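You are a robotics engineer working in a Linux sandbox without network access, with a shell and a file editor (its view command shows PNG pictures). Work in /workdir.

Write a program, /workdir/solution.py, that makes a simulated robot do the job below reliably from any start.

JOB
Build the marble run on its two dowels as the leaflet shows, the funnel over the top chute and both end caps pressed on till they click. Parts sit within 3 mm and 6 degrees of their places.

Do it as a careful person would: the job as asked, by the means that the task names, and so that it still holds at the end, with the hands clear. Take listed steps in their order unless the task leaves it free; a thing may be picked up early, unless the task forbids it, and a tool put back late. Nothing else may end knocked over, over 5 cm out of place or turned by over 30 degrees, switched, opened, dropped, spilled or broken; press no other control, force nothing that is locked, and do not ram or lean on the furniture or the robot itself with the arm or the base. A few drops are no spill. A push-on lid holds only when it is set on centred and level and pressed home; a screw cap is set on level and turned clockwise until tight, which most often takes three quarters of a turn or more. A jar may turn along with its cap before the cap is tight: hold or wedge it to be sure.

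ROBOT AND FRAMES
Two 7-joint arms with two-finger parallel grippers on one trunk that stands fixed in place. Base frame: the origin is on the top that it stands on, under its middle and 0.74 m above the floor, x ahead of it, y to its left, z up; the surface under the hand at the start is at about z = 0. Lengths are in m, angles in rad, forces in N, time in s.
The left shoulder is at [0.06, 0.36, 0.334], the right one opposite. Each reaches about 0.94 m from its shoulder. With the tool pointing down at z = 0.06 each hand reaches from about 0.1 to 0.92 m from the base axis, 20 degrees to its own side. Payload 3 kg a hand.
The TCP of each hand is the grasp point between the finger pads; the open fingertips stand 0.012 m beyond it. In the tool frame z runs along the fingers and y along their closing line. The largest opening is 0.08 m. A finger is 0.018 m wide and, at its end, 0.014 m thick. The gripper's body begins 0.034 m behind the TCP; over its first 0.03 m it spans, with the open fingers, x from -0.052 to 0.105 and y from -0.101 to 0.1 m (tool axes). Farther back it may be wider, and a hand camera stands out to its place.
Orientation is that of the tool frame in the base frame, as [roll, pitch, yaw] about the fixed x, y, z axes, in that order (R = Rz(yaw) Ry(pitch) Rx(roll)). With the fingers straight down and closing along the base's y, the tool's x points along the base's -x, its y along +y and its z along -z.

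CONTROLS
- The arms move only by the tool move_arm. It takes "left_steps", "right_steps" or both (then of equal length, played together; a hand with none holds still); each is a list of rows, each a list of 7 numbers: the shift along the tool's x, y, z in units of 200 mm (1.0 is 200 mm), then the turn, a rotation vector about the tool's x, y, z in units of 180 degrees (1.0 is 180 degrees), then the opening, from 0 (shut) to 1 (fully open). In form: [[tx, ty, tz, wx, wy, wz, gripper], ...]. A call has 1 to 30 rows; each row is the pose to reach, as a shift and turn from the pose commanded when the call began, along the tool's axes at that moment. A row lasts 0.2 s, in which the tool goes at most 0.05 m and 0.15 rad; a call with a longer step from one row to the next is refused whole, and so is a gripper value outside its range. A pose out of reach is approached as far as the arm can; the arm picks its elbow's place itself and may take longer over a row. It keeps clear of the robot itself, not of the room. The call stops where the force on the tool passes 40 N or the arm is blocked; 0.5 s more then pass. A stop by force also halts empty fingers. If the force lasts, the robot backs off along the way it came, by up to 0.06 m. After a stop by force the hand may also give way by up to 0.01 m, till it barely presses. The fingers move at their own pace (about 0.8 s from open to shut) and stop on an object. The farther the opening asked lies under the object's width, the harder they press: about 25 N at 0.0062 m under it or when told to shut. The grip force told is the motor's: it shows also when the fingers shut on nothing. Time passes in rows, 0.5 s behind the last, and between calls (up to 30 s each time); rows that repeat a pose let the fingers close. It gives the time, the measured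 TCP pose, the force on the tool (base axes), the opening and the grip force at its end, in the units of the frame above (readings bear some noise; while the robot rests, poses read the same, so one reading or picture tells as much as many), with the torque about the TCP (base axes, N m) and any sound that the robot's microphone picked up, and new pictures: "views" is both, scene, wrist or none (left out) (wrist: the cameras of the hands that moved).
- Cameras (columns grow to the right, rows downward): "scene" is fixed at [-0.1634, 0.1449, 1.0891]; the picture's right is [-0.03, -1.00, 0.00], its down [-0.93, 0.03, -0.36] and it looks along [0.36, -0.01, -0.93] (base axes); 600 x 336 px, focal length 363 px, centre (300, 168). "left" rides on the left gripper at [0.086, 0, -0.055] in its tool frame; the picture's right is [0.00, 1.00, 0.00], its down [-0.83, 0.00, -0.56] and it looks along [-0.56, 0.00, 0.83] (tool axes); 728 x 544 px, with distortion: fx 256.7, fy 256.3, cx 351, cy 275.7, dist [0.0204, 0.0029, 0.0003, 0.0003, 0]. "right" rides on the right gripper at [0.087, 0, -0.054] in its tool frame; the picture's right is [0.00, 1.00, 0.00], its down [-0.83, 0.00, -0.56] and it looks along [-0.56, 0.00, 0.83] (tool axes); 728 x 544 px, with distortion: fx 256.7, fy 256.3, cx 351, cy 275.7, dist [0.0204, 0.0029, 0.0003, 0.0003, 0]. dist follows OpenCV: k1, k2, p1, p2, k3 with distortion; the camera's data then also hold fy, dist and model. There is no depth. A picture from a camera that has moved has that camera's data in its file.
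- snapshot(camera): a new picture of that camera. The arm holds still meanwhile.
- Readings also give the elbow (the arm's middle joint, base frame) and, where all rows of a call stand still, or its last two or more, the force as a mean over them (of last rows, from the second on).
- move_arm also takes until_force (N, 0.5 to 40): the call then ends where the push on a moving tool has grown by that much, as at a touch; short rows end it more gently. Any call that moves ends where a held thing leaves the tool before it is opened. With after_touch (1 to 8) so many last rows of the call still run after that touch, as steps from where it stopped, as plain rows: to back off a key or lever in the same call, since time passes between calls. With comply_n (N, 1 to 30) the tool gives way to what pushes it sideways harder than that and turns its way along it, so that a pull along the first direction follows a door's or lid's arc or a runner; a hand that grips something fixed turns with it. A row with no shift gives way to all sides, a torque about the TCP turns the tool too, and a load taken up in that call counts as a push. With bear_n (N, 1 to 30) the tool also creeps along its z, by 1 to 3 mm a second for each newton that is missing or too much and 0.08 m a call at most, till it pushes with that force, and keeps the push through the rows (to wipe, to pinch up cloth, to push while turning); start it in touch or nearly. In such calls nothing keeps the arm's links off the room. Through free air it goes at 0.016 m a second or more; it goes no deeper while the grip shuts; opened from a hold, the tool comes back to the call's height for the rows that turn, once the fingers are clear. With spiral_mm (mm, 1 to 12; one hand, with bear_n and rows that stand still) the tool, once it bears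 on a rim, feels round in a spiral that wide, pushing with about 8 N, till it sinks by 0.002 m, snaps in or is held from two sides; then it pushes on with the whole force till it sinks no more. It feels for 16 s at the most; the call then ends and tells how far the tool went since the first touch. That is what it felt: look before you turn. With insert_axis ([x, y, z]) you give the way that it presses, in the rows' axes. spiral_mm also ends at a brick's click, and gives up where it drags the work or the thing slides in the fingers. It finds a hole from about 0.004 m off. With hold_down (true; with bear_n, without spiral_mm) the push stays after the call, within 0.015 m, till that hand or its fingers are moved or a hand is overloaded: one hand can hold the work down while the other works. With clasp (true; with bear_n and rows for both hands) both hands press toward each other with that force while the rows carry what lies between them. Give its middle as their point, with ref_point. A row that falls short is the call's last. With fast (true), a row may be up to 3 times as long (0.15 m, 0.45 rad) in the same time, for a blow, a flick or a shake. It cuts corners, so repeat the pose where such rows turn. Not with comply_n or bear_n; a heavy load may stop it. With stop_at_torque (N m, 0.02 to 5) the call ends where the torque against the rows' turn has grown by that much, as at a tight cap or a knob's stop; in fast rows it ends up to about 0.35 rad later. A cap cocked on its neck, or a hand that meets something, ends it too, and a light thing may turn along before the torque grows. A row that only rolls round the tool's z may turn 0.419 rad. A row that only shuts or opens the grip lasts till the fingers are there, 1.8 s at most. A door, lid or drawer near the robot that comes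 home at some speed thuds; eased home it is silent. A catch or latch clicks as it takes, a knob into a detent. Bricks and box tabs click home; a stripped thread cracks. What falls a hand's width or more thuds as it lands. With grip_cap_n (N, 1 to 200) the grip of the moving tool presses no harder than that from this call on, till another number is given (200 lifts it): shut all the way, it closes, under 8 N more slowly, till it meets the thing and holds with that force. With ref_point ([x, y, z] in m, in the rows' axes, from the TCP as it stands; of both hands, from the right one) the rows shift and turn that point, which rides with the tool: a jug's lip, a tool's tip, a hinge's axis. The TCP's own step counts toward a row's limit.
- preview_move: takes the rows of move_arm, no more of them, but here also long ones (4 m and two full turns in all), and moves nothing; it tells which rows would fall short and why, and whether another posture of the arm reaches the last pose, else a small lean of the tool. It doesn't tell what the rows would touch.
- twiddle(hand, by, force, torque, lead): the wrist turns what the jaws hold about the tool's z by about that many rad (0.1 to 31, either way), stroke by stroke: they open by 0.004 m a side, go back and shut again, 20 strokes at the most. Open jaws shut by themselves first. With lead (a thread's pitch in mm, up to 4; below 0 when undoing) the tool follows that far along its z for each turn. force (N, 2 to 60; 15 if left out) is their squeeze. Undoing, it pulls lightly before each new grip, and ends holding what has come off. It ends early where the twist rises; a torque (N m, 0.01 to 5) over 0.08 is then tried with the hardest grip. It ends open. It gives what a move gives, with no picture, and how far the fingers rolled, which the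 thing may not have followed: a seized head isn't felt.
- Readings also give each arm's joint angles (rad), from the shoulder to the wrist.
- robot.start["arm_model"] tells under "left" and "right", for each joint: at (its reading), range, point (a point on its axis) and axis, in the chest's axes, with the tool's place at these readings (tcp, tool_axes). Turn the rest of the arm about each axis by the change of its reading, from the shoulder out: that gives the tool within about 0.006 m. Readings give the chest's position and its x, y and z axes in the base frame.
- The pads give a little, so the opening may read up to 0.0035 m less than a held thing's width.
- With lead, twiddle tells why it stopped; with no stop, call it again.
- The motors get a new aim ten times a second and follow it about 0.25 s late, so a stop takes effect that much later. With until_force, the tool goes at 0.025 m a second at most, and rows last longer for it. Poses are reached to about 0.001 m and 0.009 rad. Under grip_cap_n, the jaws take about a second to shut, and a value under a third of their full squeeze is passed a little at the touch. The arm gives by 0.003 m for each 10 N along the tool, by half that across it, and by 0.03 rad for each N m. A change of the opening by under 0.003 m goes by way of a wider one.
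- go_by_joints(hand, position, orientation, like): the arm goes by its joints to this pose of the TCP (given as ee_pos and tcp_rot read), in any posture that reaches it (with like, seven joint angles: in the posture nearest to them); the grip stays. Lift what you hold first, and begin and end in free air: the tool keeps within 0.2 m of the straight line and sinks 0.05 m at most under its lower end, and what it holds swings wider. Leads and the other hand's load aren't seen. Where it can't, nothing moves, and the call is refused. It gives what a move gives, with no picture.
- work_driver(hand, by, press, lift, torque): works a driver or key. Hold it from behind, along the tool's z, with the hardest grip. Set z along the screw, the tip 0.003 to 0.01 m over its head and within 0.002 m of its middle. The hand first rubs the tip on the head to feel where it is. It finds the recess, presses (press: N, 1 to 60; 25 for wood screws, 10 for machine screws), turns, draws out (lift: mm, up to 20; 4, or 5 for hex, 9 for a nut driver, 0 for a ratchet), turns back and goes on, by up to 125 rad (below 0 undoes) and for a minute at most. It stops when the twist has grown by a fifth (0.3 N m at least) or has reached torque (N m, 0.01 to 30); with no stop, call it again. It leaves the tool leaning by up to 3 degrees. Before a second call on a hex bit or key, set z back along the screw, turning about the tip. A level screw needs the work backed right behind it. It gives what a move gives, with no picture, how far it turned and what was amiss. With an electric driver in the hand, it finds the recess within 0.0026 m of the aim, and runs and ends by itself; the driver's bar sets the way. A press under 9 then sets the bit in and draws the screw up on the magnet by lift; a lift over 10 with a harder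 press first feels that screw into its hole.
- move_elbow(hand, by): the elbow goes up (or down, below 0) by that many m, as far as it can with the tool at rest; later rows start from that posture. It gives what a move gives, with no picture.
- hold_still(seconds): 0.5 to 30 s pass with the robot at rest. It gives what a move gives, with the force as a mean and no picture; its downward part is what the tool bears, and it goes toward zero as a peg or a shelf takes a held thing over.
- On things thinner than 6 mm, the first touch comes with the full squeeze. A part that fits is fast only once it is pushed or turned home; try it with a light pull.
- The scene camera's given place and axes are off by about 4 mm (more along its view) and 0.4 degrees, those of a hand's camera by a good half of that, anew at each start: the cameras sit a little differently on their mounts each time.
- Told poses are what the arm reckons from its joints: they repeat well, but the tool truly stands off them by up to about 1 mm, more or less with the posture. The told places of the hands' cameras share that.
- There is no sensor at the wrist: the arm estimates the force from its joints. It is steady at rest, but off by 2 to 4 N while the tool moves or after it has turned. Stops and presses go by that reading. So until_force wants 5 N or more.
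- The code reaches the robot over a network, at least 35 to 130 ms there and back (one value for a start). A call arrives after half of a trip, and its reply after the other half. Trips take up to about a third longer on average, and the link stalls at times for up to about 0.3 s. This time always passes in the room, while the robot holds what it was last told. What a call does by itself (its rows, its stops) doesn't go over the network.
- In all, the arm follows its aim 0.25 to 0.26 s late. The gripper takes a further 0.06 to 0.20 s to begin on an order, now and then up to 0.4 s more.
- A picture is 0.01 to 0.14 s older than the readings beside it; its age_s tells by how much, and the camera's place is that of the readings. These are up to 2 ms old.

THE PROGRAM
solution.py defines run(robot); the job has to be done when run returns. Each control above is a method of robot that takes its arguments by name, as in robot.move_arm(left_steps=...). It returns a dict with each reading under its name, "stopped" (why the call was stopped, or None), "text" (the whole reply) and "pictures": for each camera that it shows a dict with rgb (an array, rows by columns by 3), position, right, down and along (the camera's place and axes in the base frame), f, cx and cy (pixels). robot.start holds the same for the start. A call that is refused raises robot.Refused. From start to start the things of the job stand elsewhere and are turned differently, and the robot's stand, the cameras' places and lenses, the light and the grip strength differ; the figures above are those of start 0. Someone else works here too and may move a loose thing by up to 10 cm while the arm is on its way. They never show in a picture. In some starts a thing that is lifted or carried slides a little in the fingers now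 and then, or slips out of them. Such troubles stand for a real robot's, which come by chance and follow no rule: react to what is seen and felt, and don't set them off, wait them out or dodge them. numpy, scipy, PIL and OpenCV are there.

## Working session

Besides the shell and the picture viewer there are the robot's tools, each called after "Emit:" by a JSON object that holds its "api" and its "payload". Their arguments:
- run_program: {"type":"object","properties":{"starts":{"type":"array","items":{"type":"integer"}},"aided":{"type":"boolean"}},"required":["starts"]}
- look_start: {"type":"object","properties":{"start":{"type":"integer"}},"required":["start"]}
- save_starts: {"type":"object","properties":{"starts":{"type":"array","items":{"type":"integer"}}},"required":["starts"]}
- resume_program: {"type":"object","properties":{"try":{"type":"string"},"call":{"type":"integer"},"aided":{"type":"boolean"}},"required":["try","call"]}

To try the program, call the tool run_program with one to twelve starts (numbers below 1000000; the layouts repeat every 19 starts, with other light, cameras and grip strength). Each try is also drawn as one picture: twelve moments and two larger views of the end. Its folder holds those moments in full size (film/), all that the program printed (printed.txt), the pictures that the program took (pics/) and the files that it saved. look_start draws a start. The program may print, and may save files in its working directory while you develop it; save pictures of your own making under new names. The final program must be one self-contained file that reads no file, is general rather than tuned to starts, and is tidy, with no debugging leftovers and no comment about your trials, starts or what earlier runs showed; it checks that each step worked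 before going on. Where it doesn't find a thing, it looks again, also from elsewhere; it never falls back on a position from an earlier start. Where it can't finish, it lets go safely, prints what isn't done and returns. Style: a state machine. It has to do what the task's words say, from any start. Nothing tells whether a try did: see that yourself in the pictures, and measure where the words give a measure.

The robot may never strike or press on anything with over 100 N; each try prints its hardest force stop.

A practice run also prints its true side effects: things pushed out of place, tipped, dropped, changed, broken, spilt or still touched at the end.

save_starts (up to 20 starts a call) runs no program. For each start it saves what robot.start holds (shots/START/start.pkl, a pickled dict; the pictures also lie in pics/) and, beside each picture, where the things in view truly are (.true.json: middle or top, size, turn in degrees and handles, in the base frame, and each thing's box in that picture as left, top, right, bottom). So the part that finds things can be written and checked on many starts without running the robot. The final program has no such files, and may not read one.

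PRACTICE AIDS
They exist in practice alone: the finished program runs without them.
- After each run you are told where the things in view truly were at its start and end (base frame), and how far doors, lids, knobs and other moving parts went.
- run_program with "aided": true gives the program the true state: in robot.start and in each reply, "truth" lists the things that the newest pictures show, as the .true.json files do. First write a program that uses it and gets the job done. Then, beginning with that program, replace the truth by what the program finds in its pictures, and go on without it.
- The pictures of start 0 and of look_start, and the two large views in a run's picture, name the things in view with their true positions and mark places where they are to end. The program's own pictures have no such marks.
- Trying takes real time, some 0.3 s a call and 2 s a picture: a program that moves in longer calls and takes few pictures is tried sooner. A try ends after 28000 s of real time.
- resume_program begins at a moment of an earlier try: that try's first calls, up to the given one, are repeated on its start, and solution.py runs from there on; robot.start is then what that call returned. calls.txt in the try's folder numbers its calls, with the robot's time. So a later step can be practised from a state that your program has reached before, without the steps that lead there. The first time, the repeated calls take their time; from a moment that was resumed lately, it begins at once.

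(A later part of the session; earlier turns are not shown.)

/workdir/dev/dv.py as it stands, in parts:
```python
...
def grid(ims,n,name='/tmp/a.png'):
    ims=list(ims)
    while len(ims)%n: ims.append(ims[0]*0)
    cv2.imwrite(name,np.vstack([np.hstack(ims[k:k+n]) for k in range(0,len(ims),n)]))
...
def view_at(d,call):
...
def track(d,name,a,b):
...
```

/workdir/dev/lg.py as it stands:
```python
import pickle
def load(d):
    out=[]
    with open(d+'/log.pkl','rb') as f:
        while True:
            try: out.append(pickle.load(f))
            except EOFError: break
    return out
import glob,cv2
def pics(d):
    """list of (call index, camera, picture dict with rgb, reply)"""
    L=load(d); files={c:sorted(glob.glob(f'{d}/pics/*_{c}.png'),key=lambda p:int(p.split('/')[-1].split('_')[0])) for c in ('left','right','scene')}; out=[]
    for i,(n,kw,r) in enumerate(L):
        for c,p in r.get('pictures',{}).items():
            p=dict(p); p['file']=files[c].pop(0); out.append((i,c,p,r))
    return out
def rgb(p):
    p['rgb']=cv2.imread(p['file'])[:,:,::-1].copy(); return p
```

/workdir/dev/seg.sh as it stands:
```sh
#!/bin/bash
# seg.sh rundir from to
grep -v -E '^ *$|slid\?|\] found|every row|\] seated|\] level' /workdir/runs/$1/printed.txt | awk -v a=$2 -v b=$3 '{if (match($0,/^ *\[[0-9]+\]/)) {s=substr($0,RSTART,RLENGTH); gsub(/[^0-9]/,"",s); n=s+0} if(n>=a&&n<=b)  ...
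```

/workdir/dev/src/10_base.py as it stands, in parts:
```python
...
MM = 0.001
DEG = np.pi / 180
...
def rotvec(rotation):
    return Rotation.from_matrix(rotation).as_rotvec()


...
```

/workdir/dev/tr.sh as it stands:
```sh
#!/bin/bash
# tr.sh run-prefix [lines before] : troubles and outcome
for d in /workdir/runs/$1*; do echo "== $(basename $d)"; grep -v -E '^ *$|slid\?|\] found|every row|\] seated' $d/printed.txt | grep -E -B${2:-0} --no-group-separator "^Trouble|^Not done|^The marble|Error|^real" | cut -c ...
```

Emit:
{"api": "run_program", "payload": {"starts": [57,58,59,60,64,65,66,67,68,72,73,74], "aided": true}}

```text
start 57: the program ran to its end; ended at 935 s after 352 calls; force stops 0; side effects: none; picture: runs/019_start57/film.png
truly, at the start (base frame, m): catch cup middle [0.094, -0.013, 0.009], turned 116.0 degrees; short spacer middle [0.266, -0.015, 0.012], turned -46.0 degrees; medium spacer middle [0.196, 0.07, 0.024], turned 163.0 degrees; marble chute middle [0.412, 0.471, 0.013], turned -12.0 degrees; short spacer middle [0.502, -0.029, 0.012], turned 147.0 degrees; long spacer middle [0.598, -0.151, 0.036], turned -106.0 degrees; marble chute middle [0.369, 0.334, 0.034], turned -173.0 degrees; short spacer middle [0.224, 0.147, 0.012], turned 57.0 degrees; long spacer middle [0.587, -0.21, 0.036], turned -59.0 degrees; marble chute middle [0.375, 0.287, 0.034], turned -173.0 degrees; marble funnel middle [0.246, -0.156, 0.018], turned -53.0 degrees; red end cap middle [0.477, 0.12, 0.007], turned 174.0 degrees; red end cap middle [0.467, 0.05, 0.007], turned 144.0 degrees; marble run leaflet middle [0.629, 0.095, 0.133], turned -90.0 degrees; chute rest middle [0.369, 0.334, 0.022], turned -83.0 degrees; marble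 run base middle [0.365, 0.095, 0.123], turned -90.0 degrees
truly, at the end (base frame, m): catch cup middle [0.365, 0.012, 0.023], turned 179.0 degrees; short spacer middle [0.364, -0.015, 0.154], turned -36.0 degrees; marble chute middle [0.364, 0.095, 0.064], turned -90.0 degrees; long spacer middle [0.364, 0.205, 0.154], turned -50.0 degrees; marble chute middle [0.364, 0.095, 0.126], turned 90.0 degrees; long spacer middle [0.365, -0.016, 0.092], turned -28.0 degrees; marble chute middle [0.364, 0.094, 0.188], turned -90.0 degrees; marble funnel middle [0.363, 0.174, 0.222], turned -91.0 degrees; red end cap middle [0.365, -0.015, 0.189], turned 83.0 degrees; red end cap middle [0.363, 0.205, 0.243], turned -125.0 degrees

start 58: the program ran to its end; ended at 1189 s after 467 calls; force stops 0; side effects: none; picture: runs/019_start58/film.png
truly, at the start (base frame, m): catch cup middle [0.253, 0.066, 0.009], turned 34.0 degrees; short spacer middle [0.47, -0.003, 0.012], turned -109.0 degrees; medium spacer middle [0.278, -0.101, 0.024], turned -56.0 degrees; marble chute middle [0.446, 0.381, 0.013], turned 3.0 degrees; short spacer middle [0.561, -0.216, 0.009], turned 41.0 degrees; long spacer middle [0.572, -0.194, 0.036], turned -51.0 degrees; marble chute middle [0.38, 0.272, 0.034], turned -180.0 degrees; short spacer middle [0.13, -0.098, 0.012], turned 94.0 degrees; long spacer middle [0.341, -0.269, 0.036], turned 90.0 degrees; marble chute middle [0.38, 0.224, 0.034], turned -180.0 degrees; marble funnel middle [0.222, -0.218, 0.016], turned -140.0 degrees; red end cap middle [0.461, 0.068, 0.007], turned 101.0 degrees; red end cap middle [0.239, 0.146, 0.007], turned 159.0 degrees; marble run leaflet middle [0.622, 0.095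, 0.133], turned -90.0 degrees; chute rest middle [0.38, 0.272, 0.022], turned -90.0 degrees; marble run base middle [0.365, 0.045, 0.123], turned -90.0 degrees
truly, at the end (base frame, m): catch cup middle [0.362, -0.033, 0.023], turned 165.0 degrees; short spacer middle [0.361, -0.061, 0.03], turned -120.0 degrees; medium spacer middle [0.366, 0.158, 0.042], turned -23.0 degrees; marble chute middle [0.364, 0.048, 0.064], turned -91.0 degrees; long spacer middle [0.366, 0.158, 0.154], turned -17.0 degrees; marble chute middle [0.364, 0.049, 0.126], turned 89.0 degrees; long spacer middle [0.361, -0.062, 0.092], turned 103.0 degrees; marble chute middle [0.364, 0.048, 0.188], turned -91.0 degrees; marble funnel middle [0.367, 0.128, 0.222], turned -89.0 degrees; red end cap middle [0.205, -0.087, 0.007], turned 50.0 degrees; red end cap middle [0.366, 0.159, 0.243], turned 118.0 degrees

start 59: the program ran to its end; ended at 1040 s after 389 calls; force stops 0; side effects: none; picture: runs/019_start59/film.png
truly, at the start (base frame, m): catch cup middle [0.226, 0.089, 0.009], turned -26.0 degrees; short spacer middle [0.478, 0.063, 0.012], turned 104.0 degrees; medium spacer middle [0.435, -0.129, 0.024], turned 90.0 degrees; marble chute middle [0.306, 0.385, 0.017], turned -6.0 degrees; short spacer middle [0.474, 0.166, 0.012], turned -139.0 degrees; long spacer middle [0.287, -0.165, 0.04], turned 151.0 degrees; marble chute middle [0.358, 0.304, 0.034], turned -164.0 degrees; short spacer middle [0.486, 0.115, 0.012], turned -126.0 degrees; long spacer middle [0.484, -0.076, 0.036], turned 172.0 degrees; marble chute middle [0.371, 0.258, 0.034], turned -164.0 degrees; marble funnel middle [0.129, -0.065, 0.014], turned -141.0 degrees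; red end cap middle [0.469, 0.016, 0.007], turned -172.0 degrees; red end cap middle [0.259, 0.023, 0.007], turned 60.0 degrees; marble run leaflet middle [0.623, 0.051, 0.133], turned -91.0 degrees; chute rest middle [0.358, 0.304, 0.022], turned -74.0 degrees; marble run base middle [0.365, 0.045, 0.123], turned -90.0 degrees
truly, at the end (base frame, m): catch cup middle [0.363, -0.037, 0.023], turned -169.0 degrees; short spacer middle [0.364, -0.065, 0.154], turned 103.0 degrees; marble chute middle [0.365, 0.045, 0.188], turned -90.0 degrees; long spacer middle [0.363, -0.064, 0.092], turned 152.0 degrees; marble chute middle [0.365, 0.045, 0.064], turned -90.0 degrees; long spacer middle [0.365, 0.155, 0.154], turned -164.0 degrees; marble chute middle [0.364, 0.046, 0.126], turned 90.0 degrees; marble funnel middle [0.365, 0.124, 0.222], turned -91.0 degrees; red end cap middle [0.364, -0.065, 0.189], turned 107.0 degrees; red end cap middle [0.365, 0.155, 0.243], turned 130.0 degrees

start 60: the program ran to its end; ended at 1041 s after 375 calls; force stops 0; side effects: none; picture: runs/019_start60/film.png
truly, at the start (base frame, m): catch cup middle [0.256, 0.334, 0.009], turned -60.0 degrees; short spacer middle [0.193, 0.288, 0.012], turned -27.0 degrees; medium spacer middle [0.461, 0.219, 0.024], turned -3.0 degrees; marble chute middle [0.182, 0.674, 0.016], turned -161.0 degrees; short spacer middle [0.201, 0.328, 0.012], turned 92.0 degrees; long spacer middle [0.468, 0.385, 0.036], turned 159.0 degrees; marble chute middle [0.251, 0.571, 0.034], turned -179.0 degrees; short spacer middle [0.387, 0.034, 0.012], turned -70.0 degrees; long spacer middle [0.599, 0.092, 0.036], turned 172.0 degrees; marble chute middle [0.252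, 0.523, 0.034], turned -179.0 degrees; marble funnel middle [0.283, 0.096, 0.023], turned 69.0 degrees; red end cap middle [0.212, 0.405, 0.007], turned -146.0 degrees; red end cap middle [0.2, 0.241, 0.007], turned 86.0 degrees; spacer rack middle [0.365, 0.115, 0.015], turned -90.0 degrees; long rail middle [0.365, -0.009, 0.027], turned 0.0 degrees; marble run leaflet middle [0.629, 0.345, 0.133], turned -90.0 degrees
truly, at the end (base frame, m): short spacer middle [0.366, 0.456, 0.092], turned 66.0 degrees; medium spacer middle [0.365, 0.456, 0.042], turned 37.0 degrees; marble chute middle [0.364, 0.346, 0.064], turned -91.0 degrees; long spacer middle [0.362, 0.236, 0.092], turned 138.0 degrees; marble chute middle [0.364, 0.346, 0.126], turned 89.0 degrees; short spacer middle [0.363, 0.235, 0.154], turned -52.0 degrees; long spacer middle [0.365, 0.456, 0.154], turned -96.0 degrees; marble chute middle [0.364, 0.346, 0.188], turned -91.0 degrees; marble funnel middle [0.365, 0.425, 0.222], turned -91.0 degrees; red end cap middle [0.365, 0.456, 0.245], turned -33.0 degrees; red end cap middle [0.363, 0.236, 0.189], turned 75.0 degrees

start 64: the program ran to its end; ended at 1611 s after 493 calls; force stops 0; side effects: none; picture: runs/019_start64/film.png
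truly, at the start (base frame, m): catch cup middle [0.469, 0.118, 0.009], turned 6.0 degrees; short spacer middle [0.185, -0.001, 0.012], turned 53.0 degrees; medium spacer middle [0.158, 0.061, 0.024], turned 130.0 degrees; marble chute middle [0.321, 0.352, 0.034], turned -174.0 degrees; short spacer middle [0.468, -0.062, 0.012], turned 69.0 degrees; long spacer middle [0.135, -0.196, 0.009], turned -85.0 degrees; marble chute middle [0.326, 0.304, 0.034], turned -174.0 degrees; short spacer middle [0.522, -0.254, 0.012], turned 105.0 degrees; long spacer middle [0.47, 0.006, 0.036], turned -11.0 degrees; marble chute middle [0.331, 0.256, 0.034], turned -174.0 degrees; marble funnel middle [0.248, -0.163, 0.023], turned -54.0 degrees; red end cap middle [0.233, 0.121, 0.007], turned 172.0 degrees; red end cap middle [0.257, 0.017, 0.007], turned -177.0 degrees; marble run leaflet middle [0.629, 0.045, 0.133], turned -90.0 degrees; chute rest middle [0.326, 0.304, 0.022], turned -84.0 degrees; marble run base middle [0.365, 0.045, 0.123], turned -90.0 degrees
truly, at the end (base frame, m): catch cup middle [0.365, -0.037, 0.023], turned 114.0 degrees; short spacer middle [0.365, -0.065, 0.154], turned -7.0 degrees; medium spacer middle [0.363, 0.155, 0.042], turned 123.0 degrees; marble chute middle [0.364, 0.046, 0.064], turned -90.0 degrees; short spacer middle [0.363, 0.156, 0.092], turned 90.0 degrees; long spacer middle [0.364, 0.155, 0.154], turned 23.0 degrees; marble chute middle [0.364, 0.045, 0.126], turned 91.0 degrees; short spacer middle [0.365, -0.065, 0.03], turned 131.0 degrees; long spacer middle [0.365, -0.064, 0.092], turned -25.0 degrees; marble chute middle [0.331, 0.256, 0.034], turned -174.0 degrees; marble funnel middle [0.202, -0.095, 0.014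], turned -89.0 degrees; red end cap middle [0.233, 0.121, 0.007], turned 172.0 degrees; red end cap middle [0.257, 0.017, 0.007], turned -177.0 degrees

start 65: the program ran to its end; ended at 995 s after 376 calls; force stops 0; side effects: none; picture: runs/019_start65/film.png
truly, at the start (base frame, m): catch cup middle [0.177, 0.131, 0.009], turned -32.0 degrees; short spacer middle [0.485, -0.088, 0.012], turned 13.0 degrees; medium spacer middle [0.148, -0.212, 0.024], turned -123.0 degrees; marble chute middle [0.338, 0.4, 0.013], turned 8.0 degrees; short spacer middle [0.205, -0.052, 0.012], turned -103.0 degrees; long spacer middle [0.49, -0.016, 0.036], turned 157.0 degrees; marble chute middle [0.346, 0.271, 0.034], turned 179.0 degrees; short spacer middle [0.246, 0.104, 0.012], turned -100.0 degrees; long spacer middle [0.534, -0.242, 0.036], turned -4.0 degrees; marble chute middle [0.345, 0.223, 0.034], turned 179.0 degrees; marble funnel middle [0.136, -0.072, 0.014], turned -74.0 degrees; red end cap middle [0.463, 0.127, 0.007], turned -6.0 degrees; red end cap middle [0.16, 0.076, 0.007], turned 177.0 degrees; marble run leaflet middle [0.629, 0.045, 0.133], turned -90.0 degrees; marble run base middle [0.365, 0.045, 0.123], turned -90.0 degrees; chute rest middle [0.346, 0.271, 0.022], turned -91.0 degrees
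truly, at the end (base frame, m): catch cup middle [0.364, -0.036, 0.023], turned 167.0 degrees; marble chute middle [0.363, 0.046, 0.064], turned -90.0 degrees; short spacer middle [0.363, -0.064, 0.154], turned -87.0 degrees; long spacer middle [0.363, -0.064, 0.092], turned 142.0 degrees; marble chute middle [0.364, 0.046, 0.188], turned -90.0 degrees; long spacer middle [0.364, 0.156, 0.154], turned 26.0 degrees; marble chute middle [0.363, 0.046, 0.126], turned 90.0 degrees; marble funnel middle [0.363, 0.125, 0.222], turned -90.0 degrees; red end cap middle [0.363, -0.064, 0.189], turned -104.0 degrees; red end cap middle [0.363, 0.156, 0.245], turned -155.0 degrees

start 66: the program ran to its end; ended at 1250 s after 446 calls; force stops 0; side effects: none; picture: runs/019_start66/film.png
truly, at the start (base frame, m): catch cup middle [0.174, 0.211, 0.009], turned 110.0 degrees; short spacer middle [0.227, -0.012, 0.012], turned 146.0 degrees; medium spacer middle [0.236, -0.215, 0.024], turned 132.0 degrees; marble chute middle [0.307, 0.433, 0.013], turned 173.0 degrees; short spacer middle [0.44, 0.01, 0.012], turned 119.0 degrees; long spacer middle [0.431, 0.072, 0.036], turned 166.0 degrees; marble chute middle [0.3, 0.324, 0.034], turned 176.0 degrees; short spacer middle [0.108, -0.084, 0.012], turned 168.0 degrees; long spacer middle [0.334, -0.213, 0.036], turned 28.0 degrees; marble chute middle [0.297, 0.276, 0.034], turned 176.0 degrees; marble funnel middle [0.228, -0.131, 0.023], turned -168.0 degrees; red end cap middle [0.171, 0.058, 0.007], turned 137.0 degrees; red end cap middle [0.158, 0.131, 0.007], turned -22.0 degrees; marble run leaflet middle [0.579, 0.095, 0.133], turned -90.0 degrees; chute rest middle [0.3, 0.324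, 0.022], turned -94.0 degrees; marble run base middle [0.315, 0.095, 0.123], turned -90.0 degrees
truly, at the end (base frame, m): catch cup middle [0.316, 0.012, 0.023], turned -128.0 degrees; short spacer middle [0.316, -0.015, 0.03], turned 133.0 degrees; marble chute middle [0.316, 0.095, 0.188], turned -90.0 degrees; long spacer middle [0.316, -0.015, 0.092], turned 173.0 degrees; marble chute middle [0.316, 0.094, 0.064], turned -90.0 degrees; short spacer middle [0.316, -0.016, 0.154], turned -163.0 degrees; long spacer middle [0.315, 0.205, 0.154], turned 67.0 degrees; marble chute middle [0.316, 0.095, 0.126], turned 90.0 degrees; marble funnel middle [0.318, 0.173, 0.222], turned -85.0 degrees; red end cap middle [0.316, -0.015, 0.189], turned 169.0 degrees; red end cap middle [0.315, 0.205, 0.243], turned 18.0 degrees

start 67: the program ran to its end; ended at 971 s after 342 calls; force stops 0; side effects: none; picture: runs/019_start67/film.png
truly, at the start (base frame, m): catch cup middle [0.488, -0.074, 0.009], turned 156.0 degrees; short spacer middle [0.228, 0.019, 0.012], turned 83.0 degrees; medium spacer middle [0.147, -0.087, 0.024], turned 22.0 degrees; marble chute middle [0.378, 0.402, 0.013], turned 163.0 degrees; short spacer middle [0.426, -0.26, 0.012], turned 95.0 degrees; long spacer middle [0.48, -0.001, 0.036], turned 70.0 degrees; marble chute middle [0.368, 0.278, 0.034], turned -177.0 degrees; short spacer middle [0.292, -0.126, 0.016], turned -78.0 degrees; long spacer middle [0.265, -0.034, 0.036], turned 47.0 degrees; marble chute middle [0.371, 0.23, 0.034], turned -177.0 degrees; marble funnel middle [0.154, -0.207, 0.014], turned 125.0 degrees; red end cap middle [0.166, 0.137, 0.007], turned -16.0 degrees; red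 end cap middle [0.119, 0.04, 0.007], turned 133.0 degrees; marble run leaflet middle [0.629, 0.045, 0.133], turned -90.0 degrees; chute rest middle [0.368, 0.278, 0.022], turned -87.0 degrees; marble run base middle [0.365, 0.045, 0.123], turned -90.0 degrees
truly, at the end (base frame, m): catch cup middle [0.364, -0.036, 0.023], turned 3.0 degrees; marble chute middle [0.364, 0.046, 0.126], turned 89.0 degrees; short spacer middle [0.363, -0.063, 0.154], turned 96.0 degrees; long spacer middle [0.363, -0.065, 0.092], turned 51.0 degrees; marble chute middle [0.363, 0.046, 0.064], turned -91.0 degrees; long spacer middle [0.365, 0.156, 0.154], turned 77.0 degrees; marble chute middle [0.364, 0.047, 0.188], turned -90.0 degrees; marble funnel middle [0.365, 0.125, 0.222], turned -90.0 degrees; red end cap middle [0.365, 0.156, 0.245], turned -75.0 degrees; red end cap middle [0.363, -0.064, 0.191], turned 63.0 degrees

start 68: the program ran to its end; ended at 1549 s after 491 calls; force stops 0; side effects: none; picture: runs/019_start68/film.png
truly, at the start (base frame, m): catch cup middle [0.479, 0.39, 0.009], turned -32.0 degrees; short spacer middle [0.254, 0.295, 0.012], turned 32.0 degrees; medium spacer middle [0.473, 0.149, 0.024], turned -165.0 degrees; marble chute middle [0.286, 0.662, 0.034], turned 164.0 degrees; short spacer middle [0.245, 0.409, 0.012], turned -138.0 degrees; long spacer middle [0.22, 0.19, 0.036], turned -48.0 degrees; marble chute middle [0.273, 0.616, 0.034], turned 164.0 degrees; short spacer middle [0.461, 0.271, 0.012], turned 110.0 degrees; long spacer middle [0.195, 0.291, 0.036], turned -90.0 degrees; marble chute middle [0.244, 0.578, 0.034], turned 165.0 degrees; marble funnel middle [0.183, 0.064, 0.023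], turned 28.0 degrees; red end cap middle [0.478, 0.451, 0.007], turned -48.0 degrees; red end cap middle [0.48, 0.195, 0.007], turned 98.0 degrees; long rail middle [0.365, -0.009, 0.027], turned 0.0 degrees; long rail middle [0.365, -0.043, 0.027], turned 0.0 degrees; end rail middle [0.365, -0.077, 0.02], turned 0.0 degrees
truly, at the end (base frame, m): catch cup middle [0.365, 0.262, 0.023], turned 20.0 degrees; short spacer middle [0.364, 0.454, 0.092], turned 76.0 degrees; medium spacer middle [0.365, 0.454, 0.042], turned -126.0 degrees; marble chute middle [0.365, 0.344, 0.064], turned -90.0 degrees; long spacer middle [0.365, 0.234, 0.092], turned -59.0 degrees; marble chute middle [0.365, 0.343, 0.126], turned 90.0 degrees; short spacer middle [0.365, 0.233, 0.154], turned 96.0 degrees; long spacer middle [0.365, 0.454, 0.154], turned -144.0 degrees; marble chute middle [0.365, 0.344, 0.188], turned -90.0 degrees; marble funnel middle [0.365, 0.423, 0.222], turned -90.0 degrees; red end cap middle [0.365, 0.454, 0.245], turned 51.0 degrees; red end cap middle [0.48, 0.195, 0.007], turned 98.0 degrees

start 72: the program ran to its end; ended at 756 s after 210 calls; force stops 0; side effects: none; picture: runs/019_start72/film.png
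truly, at the start (base frame, m): catch cup middle [0.191, 0.093, 0.009], turned -117.0 degrees; short spacer middle [0.494, -0.068, 0.012], turned -41.0 degrees; marble chute middle [0.306, 0.37, 0.034], turned 175.0 degrees; short spacer middle [0.465, 0.118, 0.012], turned 21.0 degrees; long spacer middle [0.495, -0.002, 0.036], turned 4.0 degrees; marble chute middle [0.302, 0.322, 0.034], turned 175.0 degrees; short spacer middle [0.225, -0.019, 0.012], turned -103.0 degrees; long spacer middle [0.43, -0.268, 0.036], turned 3.0 degrees; marble chute middle [0.297, 0.274, 0.034], turned 175.0 degrees; marble funnel middle [0.148, -0.195, 0.014], turned 55.0 degrees; red end cap middle [0.162, -0.079, 0.007], turned 89.0 degrees; marble run leaflet middle [0.629, 0.045, 0.133], turned -90.0 degrees; marble run base middle [0.365, 0.045, 0.123], turned -90.0 degrees; spacer rack middle [0.365, -0.185, 0.015], turned -90.0 degrees; chute rest middle [0.302, 0.322, 0.022], turned -95.0 degrees; long rail middle [0.365, -0.309, 0.027], turned 0.0 degrees
truly, at the end (base frame, m): catch cup middle [0.406, 0.022, 0.027], turned -165.0 degrees; short spacer middle [0.494, -0.068, 0.012], turned -41.0 degrees; medium spacer middle [0.322, -0.235, 0.028], turned -125.0 degrees; marble chute middle [0.306, 0.37, 0.034], turned 175.0 degrees; short spacer middle [0.465, 0.118, 0.012], turned 21.0 degrees; long spacer middle [0.495, -0.002, 0.036], turned 4.0 degrees; marble chute middle [0.302, 0.322, 0.034], turned 175.0 degrees; short spacer middle [0.225, -0.019, 0.012], turned -103.0 degrees; long spacer middle [0.43, -0.268, 0.036], turned 3.0 degrees; marble chute middle [0.297, 0.274, 0.034], turned 175.0 degrees; marble funnel middle [0.148, -0.195, 0.014], turned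 55.0 degrees; red end cap middle [0.127, 0.072, 0.007], turned -73.0 degrees; red end cap middle [0.162, -0.079, 0.007], turned 89.0 degrees

start 73: the program ran to its end; ended at 1137 s after 392 calls; force stops 0; side effects: none; picture: runs/019_start73/film.png
truly, at the start (base frame, m): catch cup middle [0.247, 0.384, 0.009], turned -170.0 degrees; short spacer middle [0.472, 0.342, 0.012], turned 28.0 degrees; medium spacer middle [0.589, -0.018, 0.024], turned -157.0 degrees; marble chute middle [0.261, 0.613, 0.013], turned -3.0 degrees; short spacer middle [0.141, -0.032, 0.012], turned 36.0 degrees; long spacer middle [0.47, 0.17, 0.036], turned -75.0 degrees; marble chute middle [0.252, 0.513, 0.034], turned -174.0 degrees; long spacer middle [0.468, 0.297, 0.036], turned 167.0 degrees; marble chute middle [0.257, 0.466, 0.034], turned -174.0 degrees; marble funnel middle [0.249, 0.114, 0.014], turned -11.0 degrees; red end cap middle [0.252, 0.265, 0.007], turned 2.0 degrees; red end cap middle [0.206, 0.189, 0.007], turned 23.0 degrees; spacer rack middle [0.365, 0.015, 0.015], turned -90.0 degrees; long rail middle [0.365, -0.109, 0.027], turned 0.0 degrees; marble run leaflet middle [0.629, 0.245, 0.133], turned -90.0 degrees; long rail middle [0.365, -0.143, 0.027], turned 0.0 degrees
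truly, at the end (base frame, m): catch cup middle [0.367, 0.165, 0.023], turned -2.0 degrees; short spacer middle [0.368, 0.136, 0.154], turned -4.0 degrees; medium spacer middle [0.365, 0.355, 0.042], turned -70.0 degrees; marble chute middle [0.366, 0.246, 0.064], turned -89.0 degrees; long spacer middle [0.367, 0.136, 0.092], turned -71.0 degrees; marble chute middle [0.366, 0.246, 0.126], turned 91.0 degrees; long spacer middle [0.365, 0.356, 0.154], turned -165.0 degrees; marble chute middle [0.367, 0.246, 0.188], turned -89.0 degrees; marble funnel middle [0.367, 0.325, 0.222], turned -86.0 degrees; red end cap middle [0.365, 0.356, 0.243], turned 73.0 degrees; red end cap middle [0.367, 0.136, 0.191], turned 3.0 degrees

start 74: the program ran to its end; ended at 1725 s after 602 calls; force stops 0; side effects: none; picture: runs/019_start74/film.png
truly, at the start (base frame, m): catch cup middle [0.489, 0.106, 0.009], turned -9.0 degrees; short spacer middle [0.458, -0.076, 0.012], turned -157.0 degrees; medium spacer middle [0.46, 0.057, 0.024], turned -177.0 degrees; marble chute middle [0.326, 0.364, 0.034], turned -176.0 degrees; short spacer middle [0.195, -0.226, 0.016], turned -21.0 degrees; long spacer middle [0.507, -0.246, 0.036], turned 8.0 degrees; marble chute middle [0.329, 0.316, 0.034], turned -176.0 degrees; short spacer middle [0.289, -0.221, 0.016], turned 30.0 degrees; long spacer middle [0.267, 0.132, 0.036], turned 115.0 degrees; marble chute middle [0.333, 0.268, 0.034], turned -176.0 degrees; marble funnel middle [0.219, -0.031, 0.014], turned -80.0 degrees; red end cap middle [0.468, 0.001, 0.007], turned -46.0 degrees; red end cap middle [0.275, -0.111, 0.007], turned 1.0 degrees; marble run leaflet middle [0.626, 0.045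, 0.133], turned -90.0 degrees; marble run base middle [0.365, 0.045, 0.123], turned -90.0 degrees; chute rest middle [0.329, 0.316, 0.022], turned -86.0 degrees
truly, at the end (base frame, m): catch cup middle [0.363, -0.035, 0.023], turned 139.0 degrees; marble chute middle [0.363, 0.047, 0.126], turned 90.0 degrees; long spacer middle [0.364, 0.156, 0.154], turned 54.0 degrees; marble chute middle [0.363, 0.047, 0.064], turned -90.0 degrees; short spacer middle [0.363, -0.064, 0.154], turned 68.0 degrees; long spacer middle [0.363, -0.063, 0.092], turned 90.0 degrees; marble chute middle [0.363, 0.047, 0.188], turned -90.0 degrees; marble funnel middle [0.364, 0.125, 0.222], turned -90.0 degrees; red end cap middle [0.362, -0.064, 0.189], turned -125.0 degrees; red end cap middle [0.364, 0.156, 0.243], turned 21.0 degrees
```

```bash
cd /workdir/dev; W=150 ./tr.sh 019 1
```

```text
== 019_start57
[294] entry 7.31 [-0.1  0.8 -0. ] [ 0.1 -0.3  0.3]
Trouble: the end cap did not go on
[347] press 4 [ 0.2 -0.7  1. ] [-3.7  1.8 11.2]
The marble run is built.
real 1155 cpu 56
== 019_start58
[100] in hand chute [365.7  42.5 238.6] [  0.9   2.4 -90.2] sc 0.51 <err [  0.7 -11.5  -1.4] y-90 t3> [3.6 0.8 4. ] [ 0.8  2.  -0.4] 2.50
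Trouble: the chute did not go on
[111] in hand chute [366.1  44.8 238.9] [ -0.2   2.3 -89.7] sc 0.52 <err [  0.1 -12.2  -2.1] y-90 t2> [ 1.3 -0.3  4.7] [-0.2  1.9  0.3] 2.50
Trouble: the chute did not go on
[121] in hand chute [367.1  45.  239.8] [ -0.7   2.4 -89.7] sc 0.49 <err [  0.1 -13.   -1.2] y-90 t3> [ 1.1 -0.3  4.5] [-0.7  1.9  0.2] 2.50
Trouble: the chute did not go on
[131] in hand chute [364.8  46.1 239.3] [  1.    2.6 -89.8] sc 0.43 <err [  0.8 -11.9  -1.7] y-90 t4> [-0.7 -0.   5. ] [1.  2.  0.1] 2.50
Trouble: the chute did not go on
[142] in hand chute [365.6  44.5 239.6] [  0.8   2.2 -90. ] sc 0.44 <err [ -0.4 -12.5  -1.4] y-90 t4> [1.5 0.6 0.3] [ 0.4  0.  -0.4] 2.50
Trouble: the chute did not go on
[152] in hand chute [365.6  42.7 239.4] [  0.4   2.3 -89.5] sc 0.44 <err [  0.6 -13.3  -1.6] y-90 t4> [-0.  -0.1  0.4] [-0.1  0.1  0.1] 2.50
Trouble: the chute did not go on
[401] retarget 0.51
Trouble: the end cap has to come in another way
[408] entry 4.68 [-0.3 -1.3  0. ] [-0.9  0.4  1. ]
Trouble: the end cap did not go on
[418] entry 4.99 [-0.6 -1.6  0. ] [ 0.3 -3.1  1.1]
Trouble: the end cap did not go on
[428] entry 4.31 [-0.3 -1.6  0. ] [ 0.3 -0.2  1.2]
Trouble: the end cap did not go on
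[438] entry 4.97 [ 1.1 -1.  -0. ] [1.2 0.6 0.8]
Trouble: the end cap did not go on
[448] entry 4.24 [-0.2 -2.5  0. ] [0.1 0.1 0.8]
Trouble: the end cap did not go on
[458] entry 6.70 [ 0.1 -0.2 -0. ] [0.3 1.9 0.3]
Trouble: the end cap did not go on
[458] retarget 7.42
Not done: end cap
real 1714 cpu 79
== 019_start59
  [79] move_arm stopped in row 2 (right hand): the force on the tool changed by as much as was asked; the commanded pose now lies on the row's line, a
Trouble: the fingers met something on their way round the short spacer
[187] entry 5.16 [ 0.5 -0.7  0. ] [0.3 0.  0.6]
Trouble: the long spacer did not go on
[197] entry 5.34 [ 0.5 -0.5  0. ] [0.2 0.  0.6]
Trouble: the long spacer did not go on
[207] entry 5.54 [-0.2 -0.1 -0. ] [-0.2  0.4  0. ]
Trouble: the long spacer did not go on
[384] press 6 [ 0.8  0.  -0.6] [-2.9  3.5 11.3]
The marble run is built.
real 1361 cpu 68
== 019_start60
  [90] preview_move right hand would fall short: row 2, 3, 4, 5, 6, 7, 8, 9, 10, 11, 12, 13, 14, 15, 16, 17, 18, 19, 20, 21, 22, 23, 24 (row 2: the ar
Trouble: the right arm can't get at the end cap that way
[286] grip 0.00 [ 0.8 -1.2 -1.6]
Trouble: the fingers missed the end cap
[370] press 4 [0.3 0.7 1.6] [-4.2 -3.7 10.1]
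The marble run is built.
real 1238 cpu 88
== 019_start64
[94] verify short spacer [364.6 -65.8  30.5] [ -0.   0. -90.] sc 0.59 <err [-0.4  0.2  0.5] y131 t0>
Trouble: no way to take the chute
[216] verify chute [364.1  45.1 125.6] [ 0.  -0.2 90.5] sc 0.47 <err [ 0.1  0.1 -0.4] y90 t0>
Trouble: no way to take the long spacer
[279] grip 0.00 [-1.6  0.4  0.2]
Trouble: the fingers missed the short spacer
[328] verify short spacer [364.9 -64.9 153.9] [ -0.    0.  -89.4] sc 0.52 <err [-0.1  0.1 -0.1] y-7 t0>
Trouble: no chute is to be seen
Trouble: no chute is to be seen
Trouble: no chute is to be seen
Trouble: no chute is to be seen
Trouble: no chute is to be seen
Trouble: no chute is to be seen
Trouble: no chute is to be seen
Not done: chute, funnel, end cap, end cap
real 1823 cpu 209
== 019_start65
[48] entry 3.76 [ 0.4 -0.3  0. ] [-0.8  1.3 -0.5]
Trouble: the cup did not go on
[53] retarget 9.16
Trouble: the cup has to come in another way
[197] in hand chute [368.6  46.1 267.7] [ 0.  -0.6 90.2] sc 0.59 <err [-0.4  0.1 -0.3] y90 t1> [-0.2 -0.4 -1.2] [ 0.2 -0.5  0.1] 26.70
Trouble: the chute did not go on
[342] entry 4.67 [ 0.2 -0.5  0. ] [0.2 0.5 1.3]
Trouble: the end cap did not go on
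[353] entry 3.97 [-0.3 -0.5  0. ] [0.  0.5 0.7]
Trouble: the end cap did not go on
[371] press 2 [-0.  -0.2  3.3] [-2.1  3.1 10.9]
The marble run is built.
real 1264 cpu 61
== 019_start66
[88] grip 0.00 [-1.  -0.2  0.1]
Trouble: the fingers missed the short spacer
[318] in hand chute [316.4  94.6 206.6] [ -0.    0.  -89.7] sc 0.27 <err [ 0.4 -0.4  0.6] y-90 t0> [ 0.2 -0.1  0.1] [0.  0.  0.1] 26.60
Trouble: the chute sits awry in the fingers
[441] press 4 [-0.1  1.1  0.4] [-2.9 -5.4 13.1]
The marble run is built.
real 1553 cpu 113
== 019_start67
[115] base base [365.5  45.2 123.2] [ -0.   -0.1 -90. ] sc 0.24 <err [0.5 0.2 0.2] y-90 t0> [-0.2  0.   0.1]
Trouble: the base is not where it was
Trouble: the base is not to be seen
[337] press -2 [0.2 0.2 2.4] [-2.9 -0.1  0.5]
The marble run is built.
real 1258 cpu 72
== 019_start68
  [88] preview_move right hand would fall short: row 3, 4, 5, 6, 7, 8, 9, 10, 11, 12, 13, 14, 15, 16, 17, 18, 19, 20, 21, 22, 23 (row 3: the arm would
Trouble: the right arm can't get at the short spacer that way
[320] close end cap [480.5 195.    5.6] [   0.8   -0.3 -170. ] sc 0.19 <err [ 0.5  0.  -1.4] y98 t0> [ 0.8  0.9 -1.2]
Trouble: the end cap is not where it was seen
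[354] close end cap [480.4 194.9   5.6] [   0.3   -0.8 -170. ] sc 0.19 <err [ 0.4 -0.1 -1.4] y98 t0> [ 0.8  0.8 -0.8]
Trouble: the end cap is not where it was seen
Trouble: no way to take the end cap
Trouble: no way to take the end cap
Trouble: no way to take the end cap
Trouble: no way to take the end cap
Trouble: no way to take the end cap
Not done: end cap
real 1839 cpu 172
== 019_start72
  [43] move_arm heard: thud | stopped in row 9 (left hand): the held thing left the tool; the commanded pose is now the measured one
Trouble: stopped in row 9 (left hand): the held thing left the tool; the commanded pose is now the measured one
Trouble: no way to take the cup
Trouble: no way to take the cup
Trouble: no way to take the cup
Trouble: no way to take the cup
Trouble: no way to take the cup
Trouble: no way to take the cup
Not done: cup, medium spacer, short spacer, chute, short spacer, long spacer, chute, long spacer, short spacer, chute, funnel, end cap, end cap
real 858 cpu 127
== 019_start73
  [74] move_arm the left wrist leant on something, up to 17 N | stopped in row 3 (left hand): the arm was blocked (hand on something outside); the com
Trouble: stopped in row 3 (left hand): the arm was blocked (hand on something outside); the commanded pose is now the measured one
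  [110] move_arm the left wrist leant on something, up to 22 N | stopped in row 3 (left hand): the arm was blocked; the commanded pose is now the meas
Trouble: stopped in row 3 (left hand): the arm was blocked; the commanded pose is now the measured one
[389] verify end cap [367.8 136.6 189.7] [ -0.   -0.  -89.5] sc 0.69 <err [ 0.8  0.6 -1.3] y3 t0>
The marble run is built.
real 1368 cpu 92
== 019_start74
[104] entry 8.34 [0.5 0.3 0. ] [0.1 0.1 0. ]
Trouble: the short spacer did not go on
[114] entry 8.05 [0.6 0.5 0. ] [ 0.  -0.5 -0.2]
Trouble: the short spacer did not go on
[124] entry 8.04 [0.3 0.5 0. ] [-0.7  0.4 -0.1]
Trouble: the short spacer did not go on
[135] entry 8.36 [ 0.7  0.4 -0. ] [-0.8  1.   0.3]
Trouble: the short spacer did not go on
[145] entry 8.21 [0.2 0.4 0. ] [ 0.6 -0.5  1.4]
Trouble: the short spacer did not go on
[156] entry 8.42 [ 0.2 -0.2  0. ] [-0.1  0.4  0.1]
Trouble: the short spacer did not go on
  [330] move_arm stopped in row 2 (left hand): the force on the tool changed by as much as was asked; the commanded pose now lies on the row's line, a
Trouble: the fingers met something on their way round the short spacer
  [369] move_arm stopped in row 3 (left hand): the force on the tool changed by as much as was asked; the commanded pose now lies on the row's line, a
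Trouble: the fingers met something on their way round the short spacer
  [408] move_arm stopped in row 3 (left hand): the force on the tool changed by as much as was asked; the commanded pose now lies on the row's line, a
Trouble: the fingers met something on their way round the short spacer
  [447] move_arm stopped in row 3 (left hand): the force on the tool changed by as much as was asked; the commanded pose now lies on the row's line, a
Trouble: the fingers met something on their way round the short spacer
[597] press 4 [ 0.3 -0.1  0. ] [-2.6  3.9  9.1]
The marble run is built.
real 1965 cpu 126
```

```bash
cd /workdir/dev; W=210 ./seg.sh 019_start74 88 106; echo; grep "found short" ../runs/019_start74/printed.txt | head -3;  W=210 ./seg.sh 019_start74 322 331; echo; W=210 ./seg.sh 019_start59 70 80;  W=210 ./seg.sh 019_start59 170 188
```

```text
[93] close short spacer [ 195.7 -225.9   15.5] [ 0.2  0.  60. ] sc 0.71 <err [ 0.7  0.1 -0.5] y-21 t0> [ 0.5 -0.   0.2]
[95] at pick [ 0.5 -0.2 -0.1] 27.70
[96] grip 19.40 [-1.5  0.6  0.4]
[99] in hand short spacer [366.1 -60.3 227.8] [-0.  -5.5 89.9] sc 0.77 <err [1.1 4.7 0.8] y10 t0> [ 5.6 -1.2  1.8] [ 0.1 -5.7 -0. ] 19.40
[99] retarget 1.51
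[99] base base [365.8  45.  123.7] [ -0.1   0.  -90.1] sc 0.65 <err [0.8 0.  0.7] y-90 t0> [ 1.2 -0.3  0.7]
  [103] move_arm stopped in row 4 (left hand): TOUCH
  [104] move_arm stopped in row 4 (left hand): TOUCH
[104] entry 8.34 [0.5 0.3 0. ] [0.1 0.1 0. ]
Trouble: the short spacer did not go on

[28] found short spacer [ 195.1 -225.9   15.3] [-0.   0.1 -0. ] sc 0.71 <err [ 0.1  0.1 -0.7] y-21 t0>
[28] found short spacer [ 289.3 -220.9   15.6] [ 0. -0. -0.] sc 0.71 <err [ 0.3  0.1 -0.4] y30 t0>
[28] found short spacer [458.  -76.7  11.9] [ 0.  -0.1 -0. ] sc 0.68 <err [ 0.  -0.7 -0.1] y-157 t0>
[327] close short spacer [ 289.9 -220.5   15.8] [ -0.1  -0.1 110. ] sc 0.71 <err [ 0.9  0.5 -0.2] y30 t0> [ 0.3  0.4 -0. ]
  [329] move_arm stopped in row 9 (left hand): TOUCH
  [330] move_arm stopped in row 2 (left hand): TOUCH
Trouble: the fingers met something on their way round the short spacer

[70] entry 0.17 [0.4 0.7 0.2] [ 0.3 -0.3 -2.3]
[71] down 0.07 [ 0.2 -0.1  0.1] [-0.2 -0.8  1.9]
  [72] move_arm heard: thud
[73] verify medium spacer [365.2 154.4  43.3] [ -0.    0.  -89.9] sc 0.65 <err [ 0.2 -0.6  1.3] y120 t0>
[73] STEP 2  right short spacer cost 3.3 w20 pick [478  63  17] yaw 170 pitch 0 grasp [ 0  0 15] yaw 0 pitch -0 to [365 -65 186] yaw 165 pitch 0
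[76] close short spacer [478.5  63.   12.5] [ -0.1   0.4 170. ] sc 0.78 <err [0.5 0.  0.5] y104 t0> [ 0.5  0.1 -1.3]
  [78] move_arm stopped in row 4 (right hand): TOUCH
  [79] move_arm stopped in row 2 (right hand): TOUCH
Trouble: the fingers met something on their way round the short spacer
[176] close long spacer [ 284.8 -166.5   38.8] [ 0.  -0.3 30. ] sc 0.69 <err [-2.2 -1.5 -1.2] y151 t0> [-2.9 -1.5 -1.2]
[178] at pick [-0.1  0.2  1. ] 28.10
[179] grip 18.90 [-0.5 -0.6  0.1]
[182] in hand long spacer [365.2 -64.4 252.4] [-0.1  0.1 44.5] sc 0.78 <err [-1.8 -1.4  0.4] y165 t0> [ 0.3 -0.   1.3] [-0. -0. -0.] 18.90
[182] retarget 0.08
[182] base base [365.4  45.8 124.2] [ -0.5  -0.5 -90.3] sc 0.48 <err [0.4 0.8 1.2] y-90 t0> [-1.6 -0.9 -0.7]
  [186] move_arm stopped in row 8 (left hand): TOUCH
  [187] move_arm stopped in row 4 (left hand): TOUCH
[187] entry 5.16 [ 0.5 -0.7  0. ] [0.3 0.  0.6]
Trouble: the long spacer did not go on
```

```bash
cd /workdir/dev; W=210 ./seg.sh 019_start74 85 92 | grep STEP; W=210 ./seg.sh 019_start74 105 170 | grep -E "in hand|STEP"; W=210 ./seg.sh 019_start59 165 220 | grep -E "in hand|STEP|entry"; cat > x.py <<'E'
from dv import *
track('019_start74','short',95,99)
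track('019_start74','short',327,331)
track('019_start59','short',76,80)
a=view_at('019_start74',99); b=view_at('019_start59',182); c=view_at('019_start74',327); d=view_at('019_start59',76)
grid([cv2.resize(v.rgb[100:460,120:600,::-1],None,fx=1.4,fy=1.4) for v in (a,b,c,d)],2)
for v in (a,b,c,d): print(v.arm.side, v.arm.mount[:3,3]/MM, rotvec(v.arm.mount[:3,:3])/DEG)
E
python x.py
```

```text
[85] STEP 2  left short spacer cost 3.7 w20 pick [ 195 -226   19] yaw 60 pitch 21 grasp [ 0  0 16] yaw 0 pitch 21 to [365 -65 186] yaw 90 pitch 21
[109] in hand short spacer [365.6 -65.1 226. ] [-0.   0.2 90. ] sc 0.75 <err [1.6 4.9 0. ] y10 t6> [-0.  -0.1 -0.1] [-0.  0. -0.] 19.40
[119] in hand short spacer [366.8 -65.3 226.8] [-0.  -0.2 89.9] sc 0.74 <err [0.8 4.7 0.8] y10 t6> [-0.3  0.3  0.2] [-0.  0.  0.] 19.40
[130] in hand short spacer [364.  -64.3 226.7] [ 0.1 -0.1 89.8] sc 0.72 <err [1.  4.7 0.7] y10 t6> [ 0.3 -0.  -0. ] [-0.  0. -0.] 19.40
[140] in hand short spacer [365.7 -63.1 226. ] [-0.   0.1 90. ] sc 0.71 <err [0.7 4.9 0. ] y11 t6> [ 0.1 -0.2 -0.2] [ 0.  0. -0.] 19.40
[151] in hand short spacer [365.3 -66.9 226.9] [ 0.  -0.  89.8] sc 0.68 <err [1.3 5.1 0.9] y11 t6> [-0.5  0.2  0.3] [0. 0. 0.] 19.40
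[165] entry 0.04 [ 0.5 -0.1  0. ] [ 0.9 -0.2 -0.4]
[168] STEP 5  left long spacer cost 0.2 w20 pick [ 288 -165   62] yaw 30 pitch -0 grasp [ 0  0 58] yaw 360 pitch 0 to [365 -64 229] yaw 45 pitch 0
[182] in hand long spacer [365.2 -64.4 252.4] [-0.1  0.1 44.5] sc 0.78 <err [-1.8 -1.4  0.4] y165 t0> [ 0.3 -0.   1.3] [-0. -0. -0.] 18.90
[187] entry 5.16 [ 0.5 -0.7  0. ] [0.3 0.  0.6]
[192] in hand long spacer [365.  -63.9 252.4] [-0.1 -0.  44.7] sc 0.80 <err [-2.  -1.9 -0.6] y165 t1> [-0.  -0.  -0.1] [-0. -0.  0.] 18.60
[197] entry 5.34 [ 0.5 -0.5  0. ] [0.2 0.  0.6]
[202] in hand long spacer [367.  -63.7 252.1] [ 0.1 -0.  45. ] sc 0.79 <err [-2.  -1.7  0.1] y165 t1> [-0.1 -0.2  0.3] [-0.1  0.  -0. ] 18.60
[207] entry 5.54 [-0.2 -0.1 -0. ] [-0.2  0.4  0. ]
[212] in hand long spacer [363.7 -63.8 251.6] [-0.   0.  44.8] sc 0.78 <err [-2.3 -1.8 -0.4] y164 t1> [-0.5  0.  -0.2] [ 0.  0. -0.] 18.60
[216] entry 0.02 [-0.2 -0.9  0. ] [ 0.8 -2.1  1. ]
[219] STEP 6  left chute cost 6.8 w28 pick [410 269  44] yaw 196 pitch 0 grasp [70  0  7] yaw 0 pitch -0 to [366   7 137] yaw 90 pitch -0
95 307.8 [ 196.2 -226.1   19.3] [-1.7, 0.3, 0.2] w 0.0277 0.0 ([195.0, -226.0, 16.0], -21.0, 0, [0.7, -1.1, 3.3]) 
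96 309.1 [ 196.1 -226.1   19.2] [-1.5, 0.6, 0.4] w 0.0194 25.1 ([196.0, -226.0, 16.0], -21.0, 0, [1.2, -0.1, 3.0]) 
97 310.5 [ 196.1 -225.7   49.7] [-1.2, 1.2, -1.6] w 0.0194 25.0 ([196.0, -226.0, 47.0], -21.0, 0, [0.7, 0.1, 2.6]) 
98 316.9 [ 364.9 -124.7  260.4] [-1.8, 0.5, -0.7] w 0.0194 25.2 ([365.0, -125.0, 257.0], 10.0, 0, [0.9, 0.1, 3.3]) 
99 318.7 [364.8 -64.6 229.8] [-0.1, -0.2, -0.6] w 0.0194 24.6 ([365.0, -65.0, 227.0], 10.0, 0, [0.6, 0.2, 2.8]) 
327 913.4 [ 290.  -221.   100.3] [0.5, 1.3, -4.0] w 0.0479 0.1 ([289.0, -221.0, 16.0], 30.0, 0, [-9.9, -0.9, 83.7]) 
328 915.4 [ 290.  -220.8   47.2] [1.8, 0.8, -2.5] w 0.0277 0.1 ([289.0, -221.0, 16.0], 30.0, 0, [-3.6, -1.0, 31.0]) 
329 917.8 [ 290.  -220.9   22.8] [-1.8, 0.4, 0.6] w 0.0277 0.0 ([289.0, -221.0, 16.0], 30.0, 0, [-0.6, -1.0, 6.8]) 
330 918.8 [ 290.4 -221.    22.9] [-0.9, -0.2, 0.7] w 0.0277 0.0 ([289.0, -221.0, 16.0], 30.0, 0, [-0.4, -1.3, 6.9]) 
331 919.9 [ 290.4 -221.1   22.9] [-0.4, -0.4, -0.3] w 0.0277 0.2 ([289.0, -221.0, 16.0], 30.0, 0, [-0.3, -1.3, 6.9]) 
76 249.1 [478.4  62.7 100.3] [-1.3, -0.8, -0.1] w 0.0475 0.2 ([478.0, 63.0, 12.0], 104.0, 0, [0.4, 0.1, 88.3]) 
77 251.2 [478.2  63.   45. ] [-1.3, 0.1, -0.1] w 0.0275 0.1 ([498.0, 87.0, 12.0], 104.0, 0, [-15.2, 27.1, 33.0]) 
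78 252.6 [478.4  63.3  36.7] [-0.2, -0.1, 0.8] w 0.0275 0.1 ([499.0, 87.0, 12.0], 104.0, 0, [-16.1, 26.9, 24.8]) 
79 253.6 [478.8  62.9  36.7] [1.0, -0.7, 0.9] w 0.0275 0.1 ([499.0, 87.0, 12.0], 104.0, 0, [-15.6, 27.2, 24.8]) 
80 254.8 [478.7  62.9  36.7] [0.5, -0.4, -0.4] w 0.0275 0.1 ([499.0, 87.0, 12.0], 104.0, 0, [-15.7, 27.3, 24.7]) 
left [-0.46 -1.27  0.82] [ 0.06 -0.04  0.17]
left [-1.39  3.41 -3.32] [-0.15  0.02 -0.26]
left [-0.46 -1.27  0.82] [ 0.06 -0.04  0.17]
right [0.62 1.79 1.38] [-0.18  0.17 -0.29]
```

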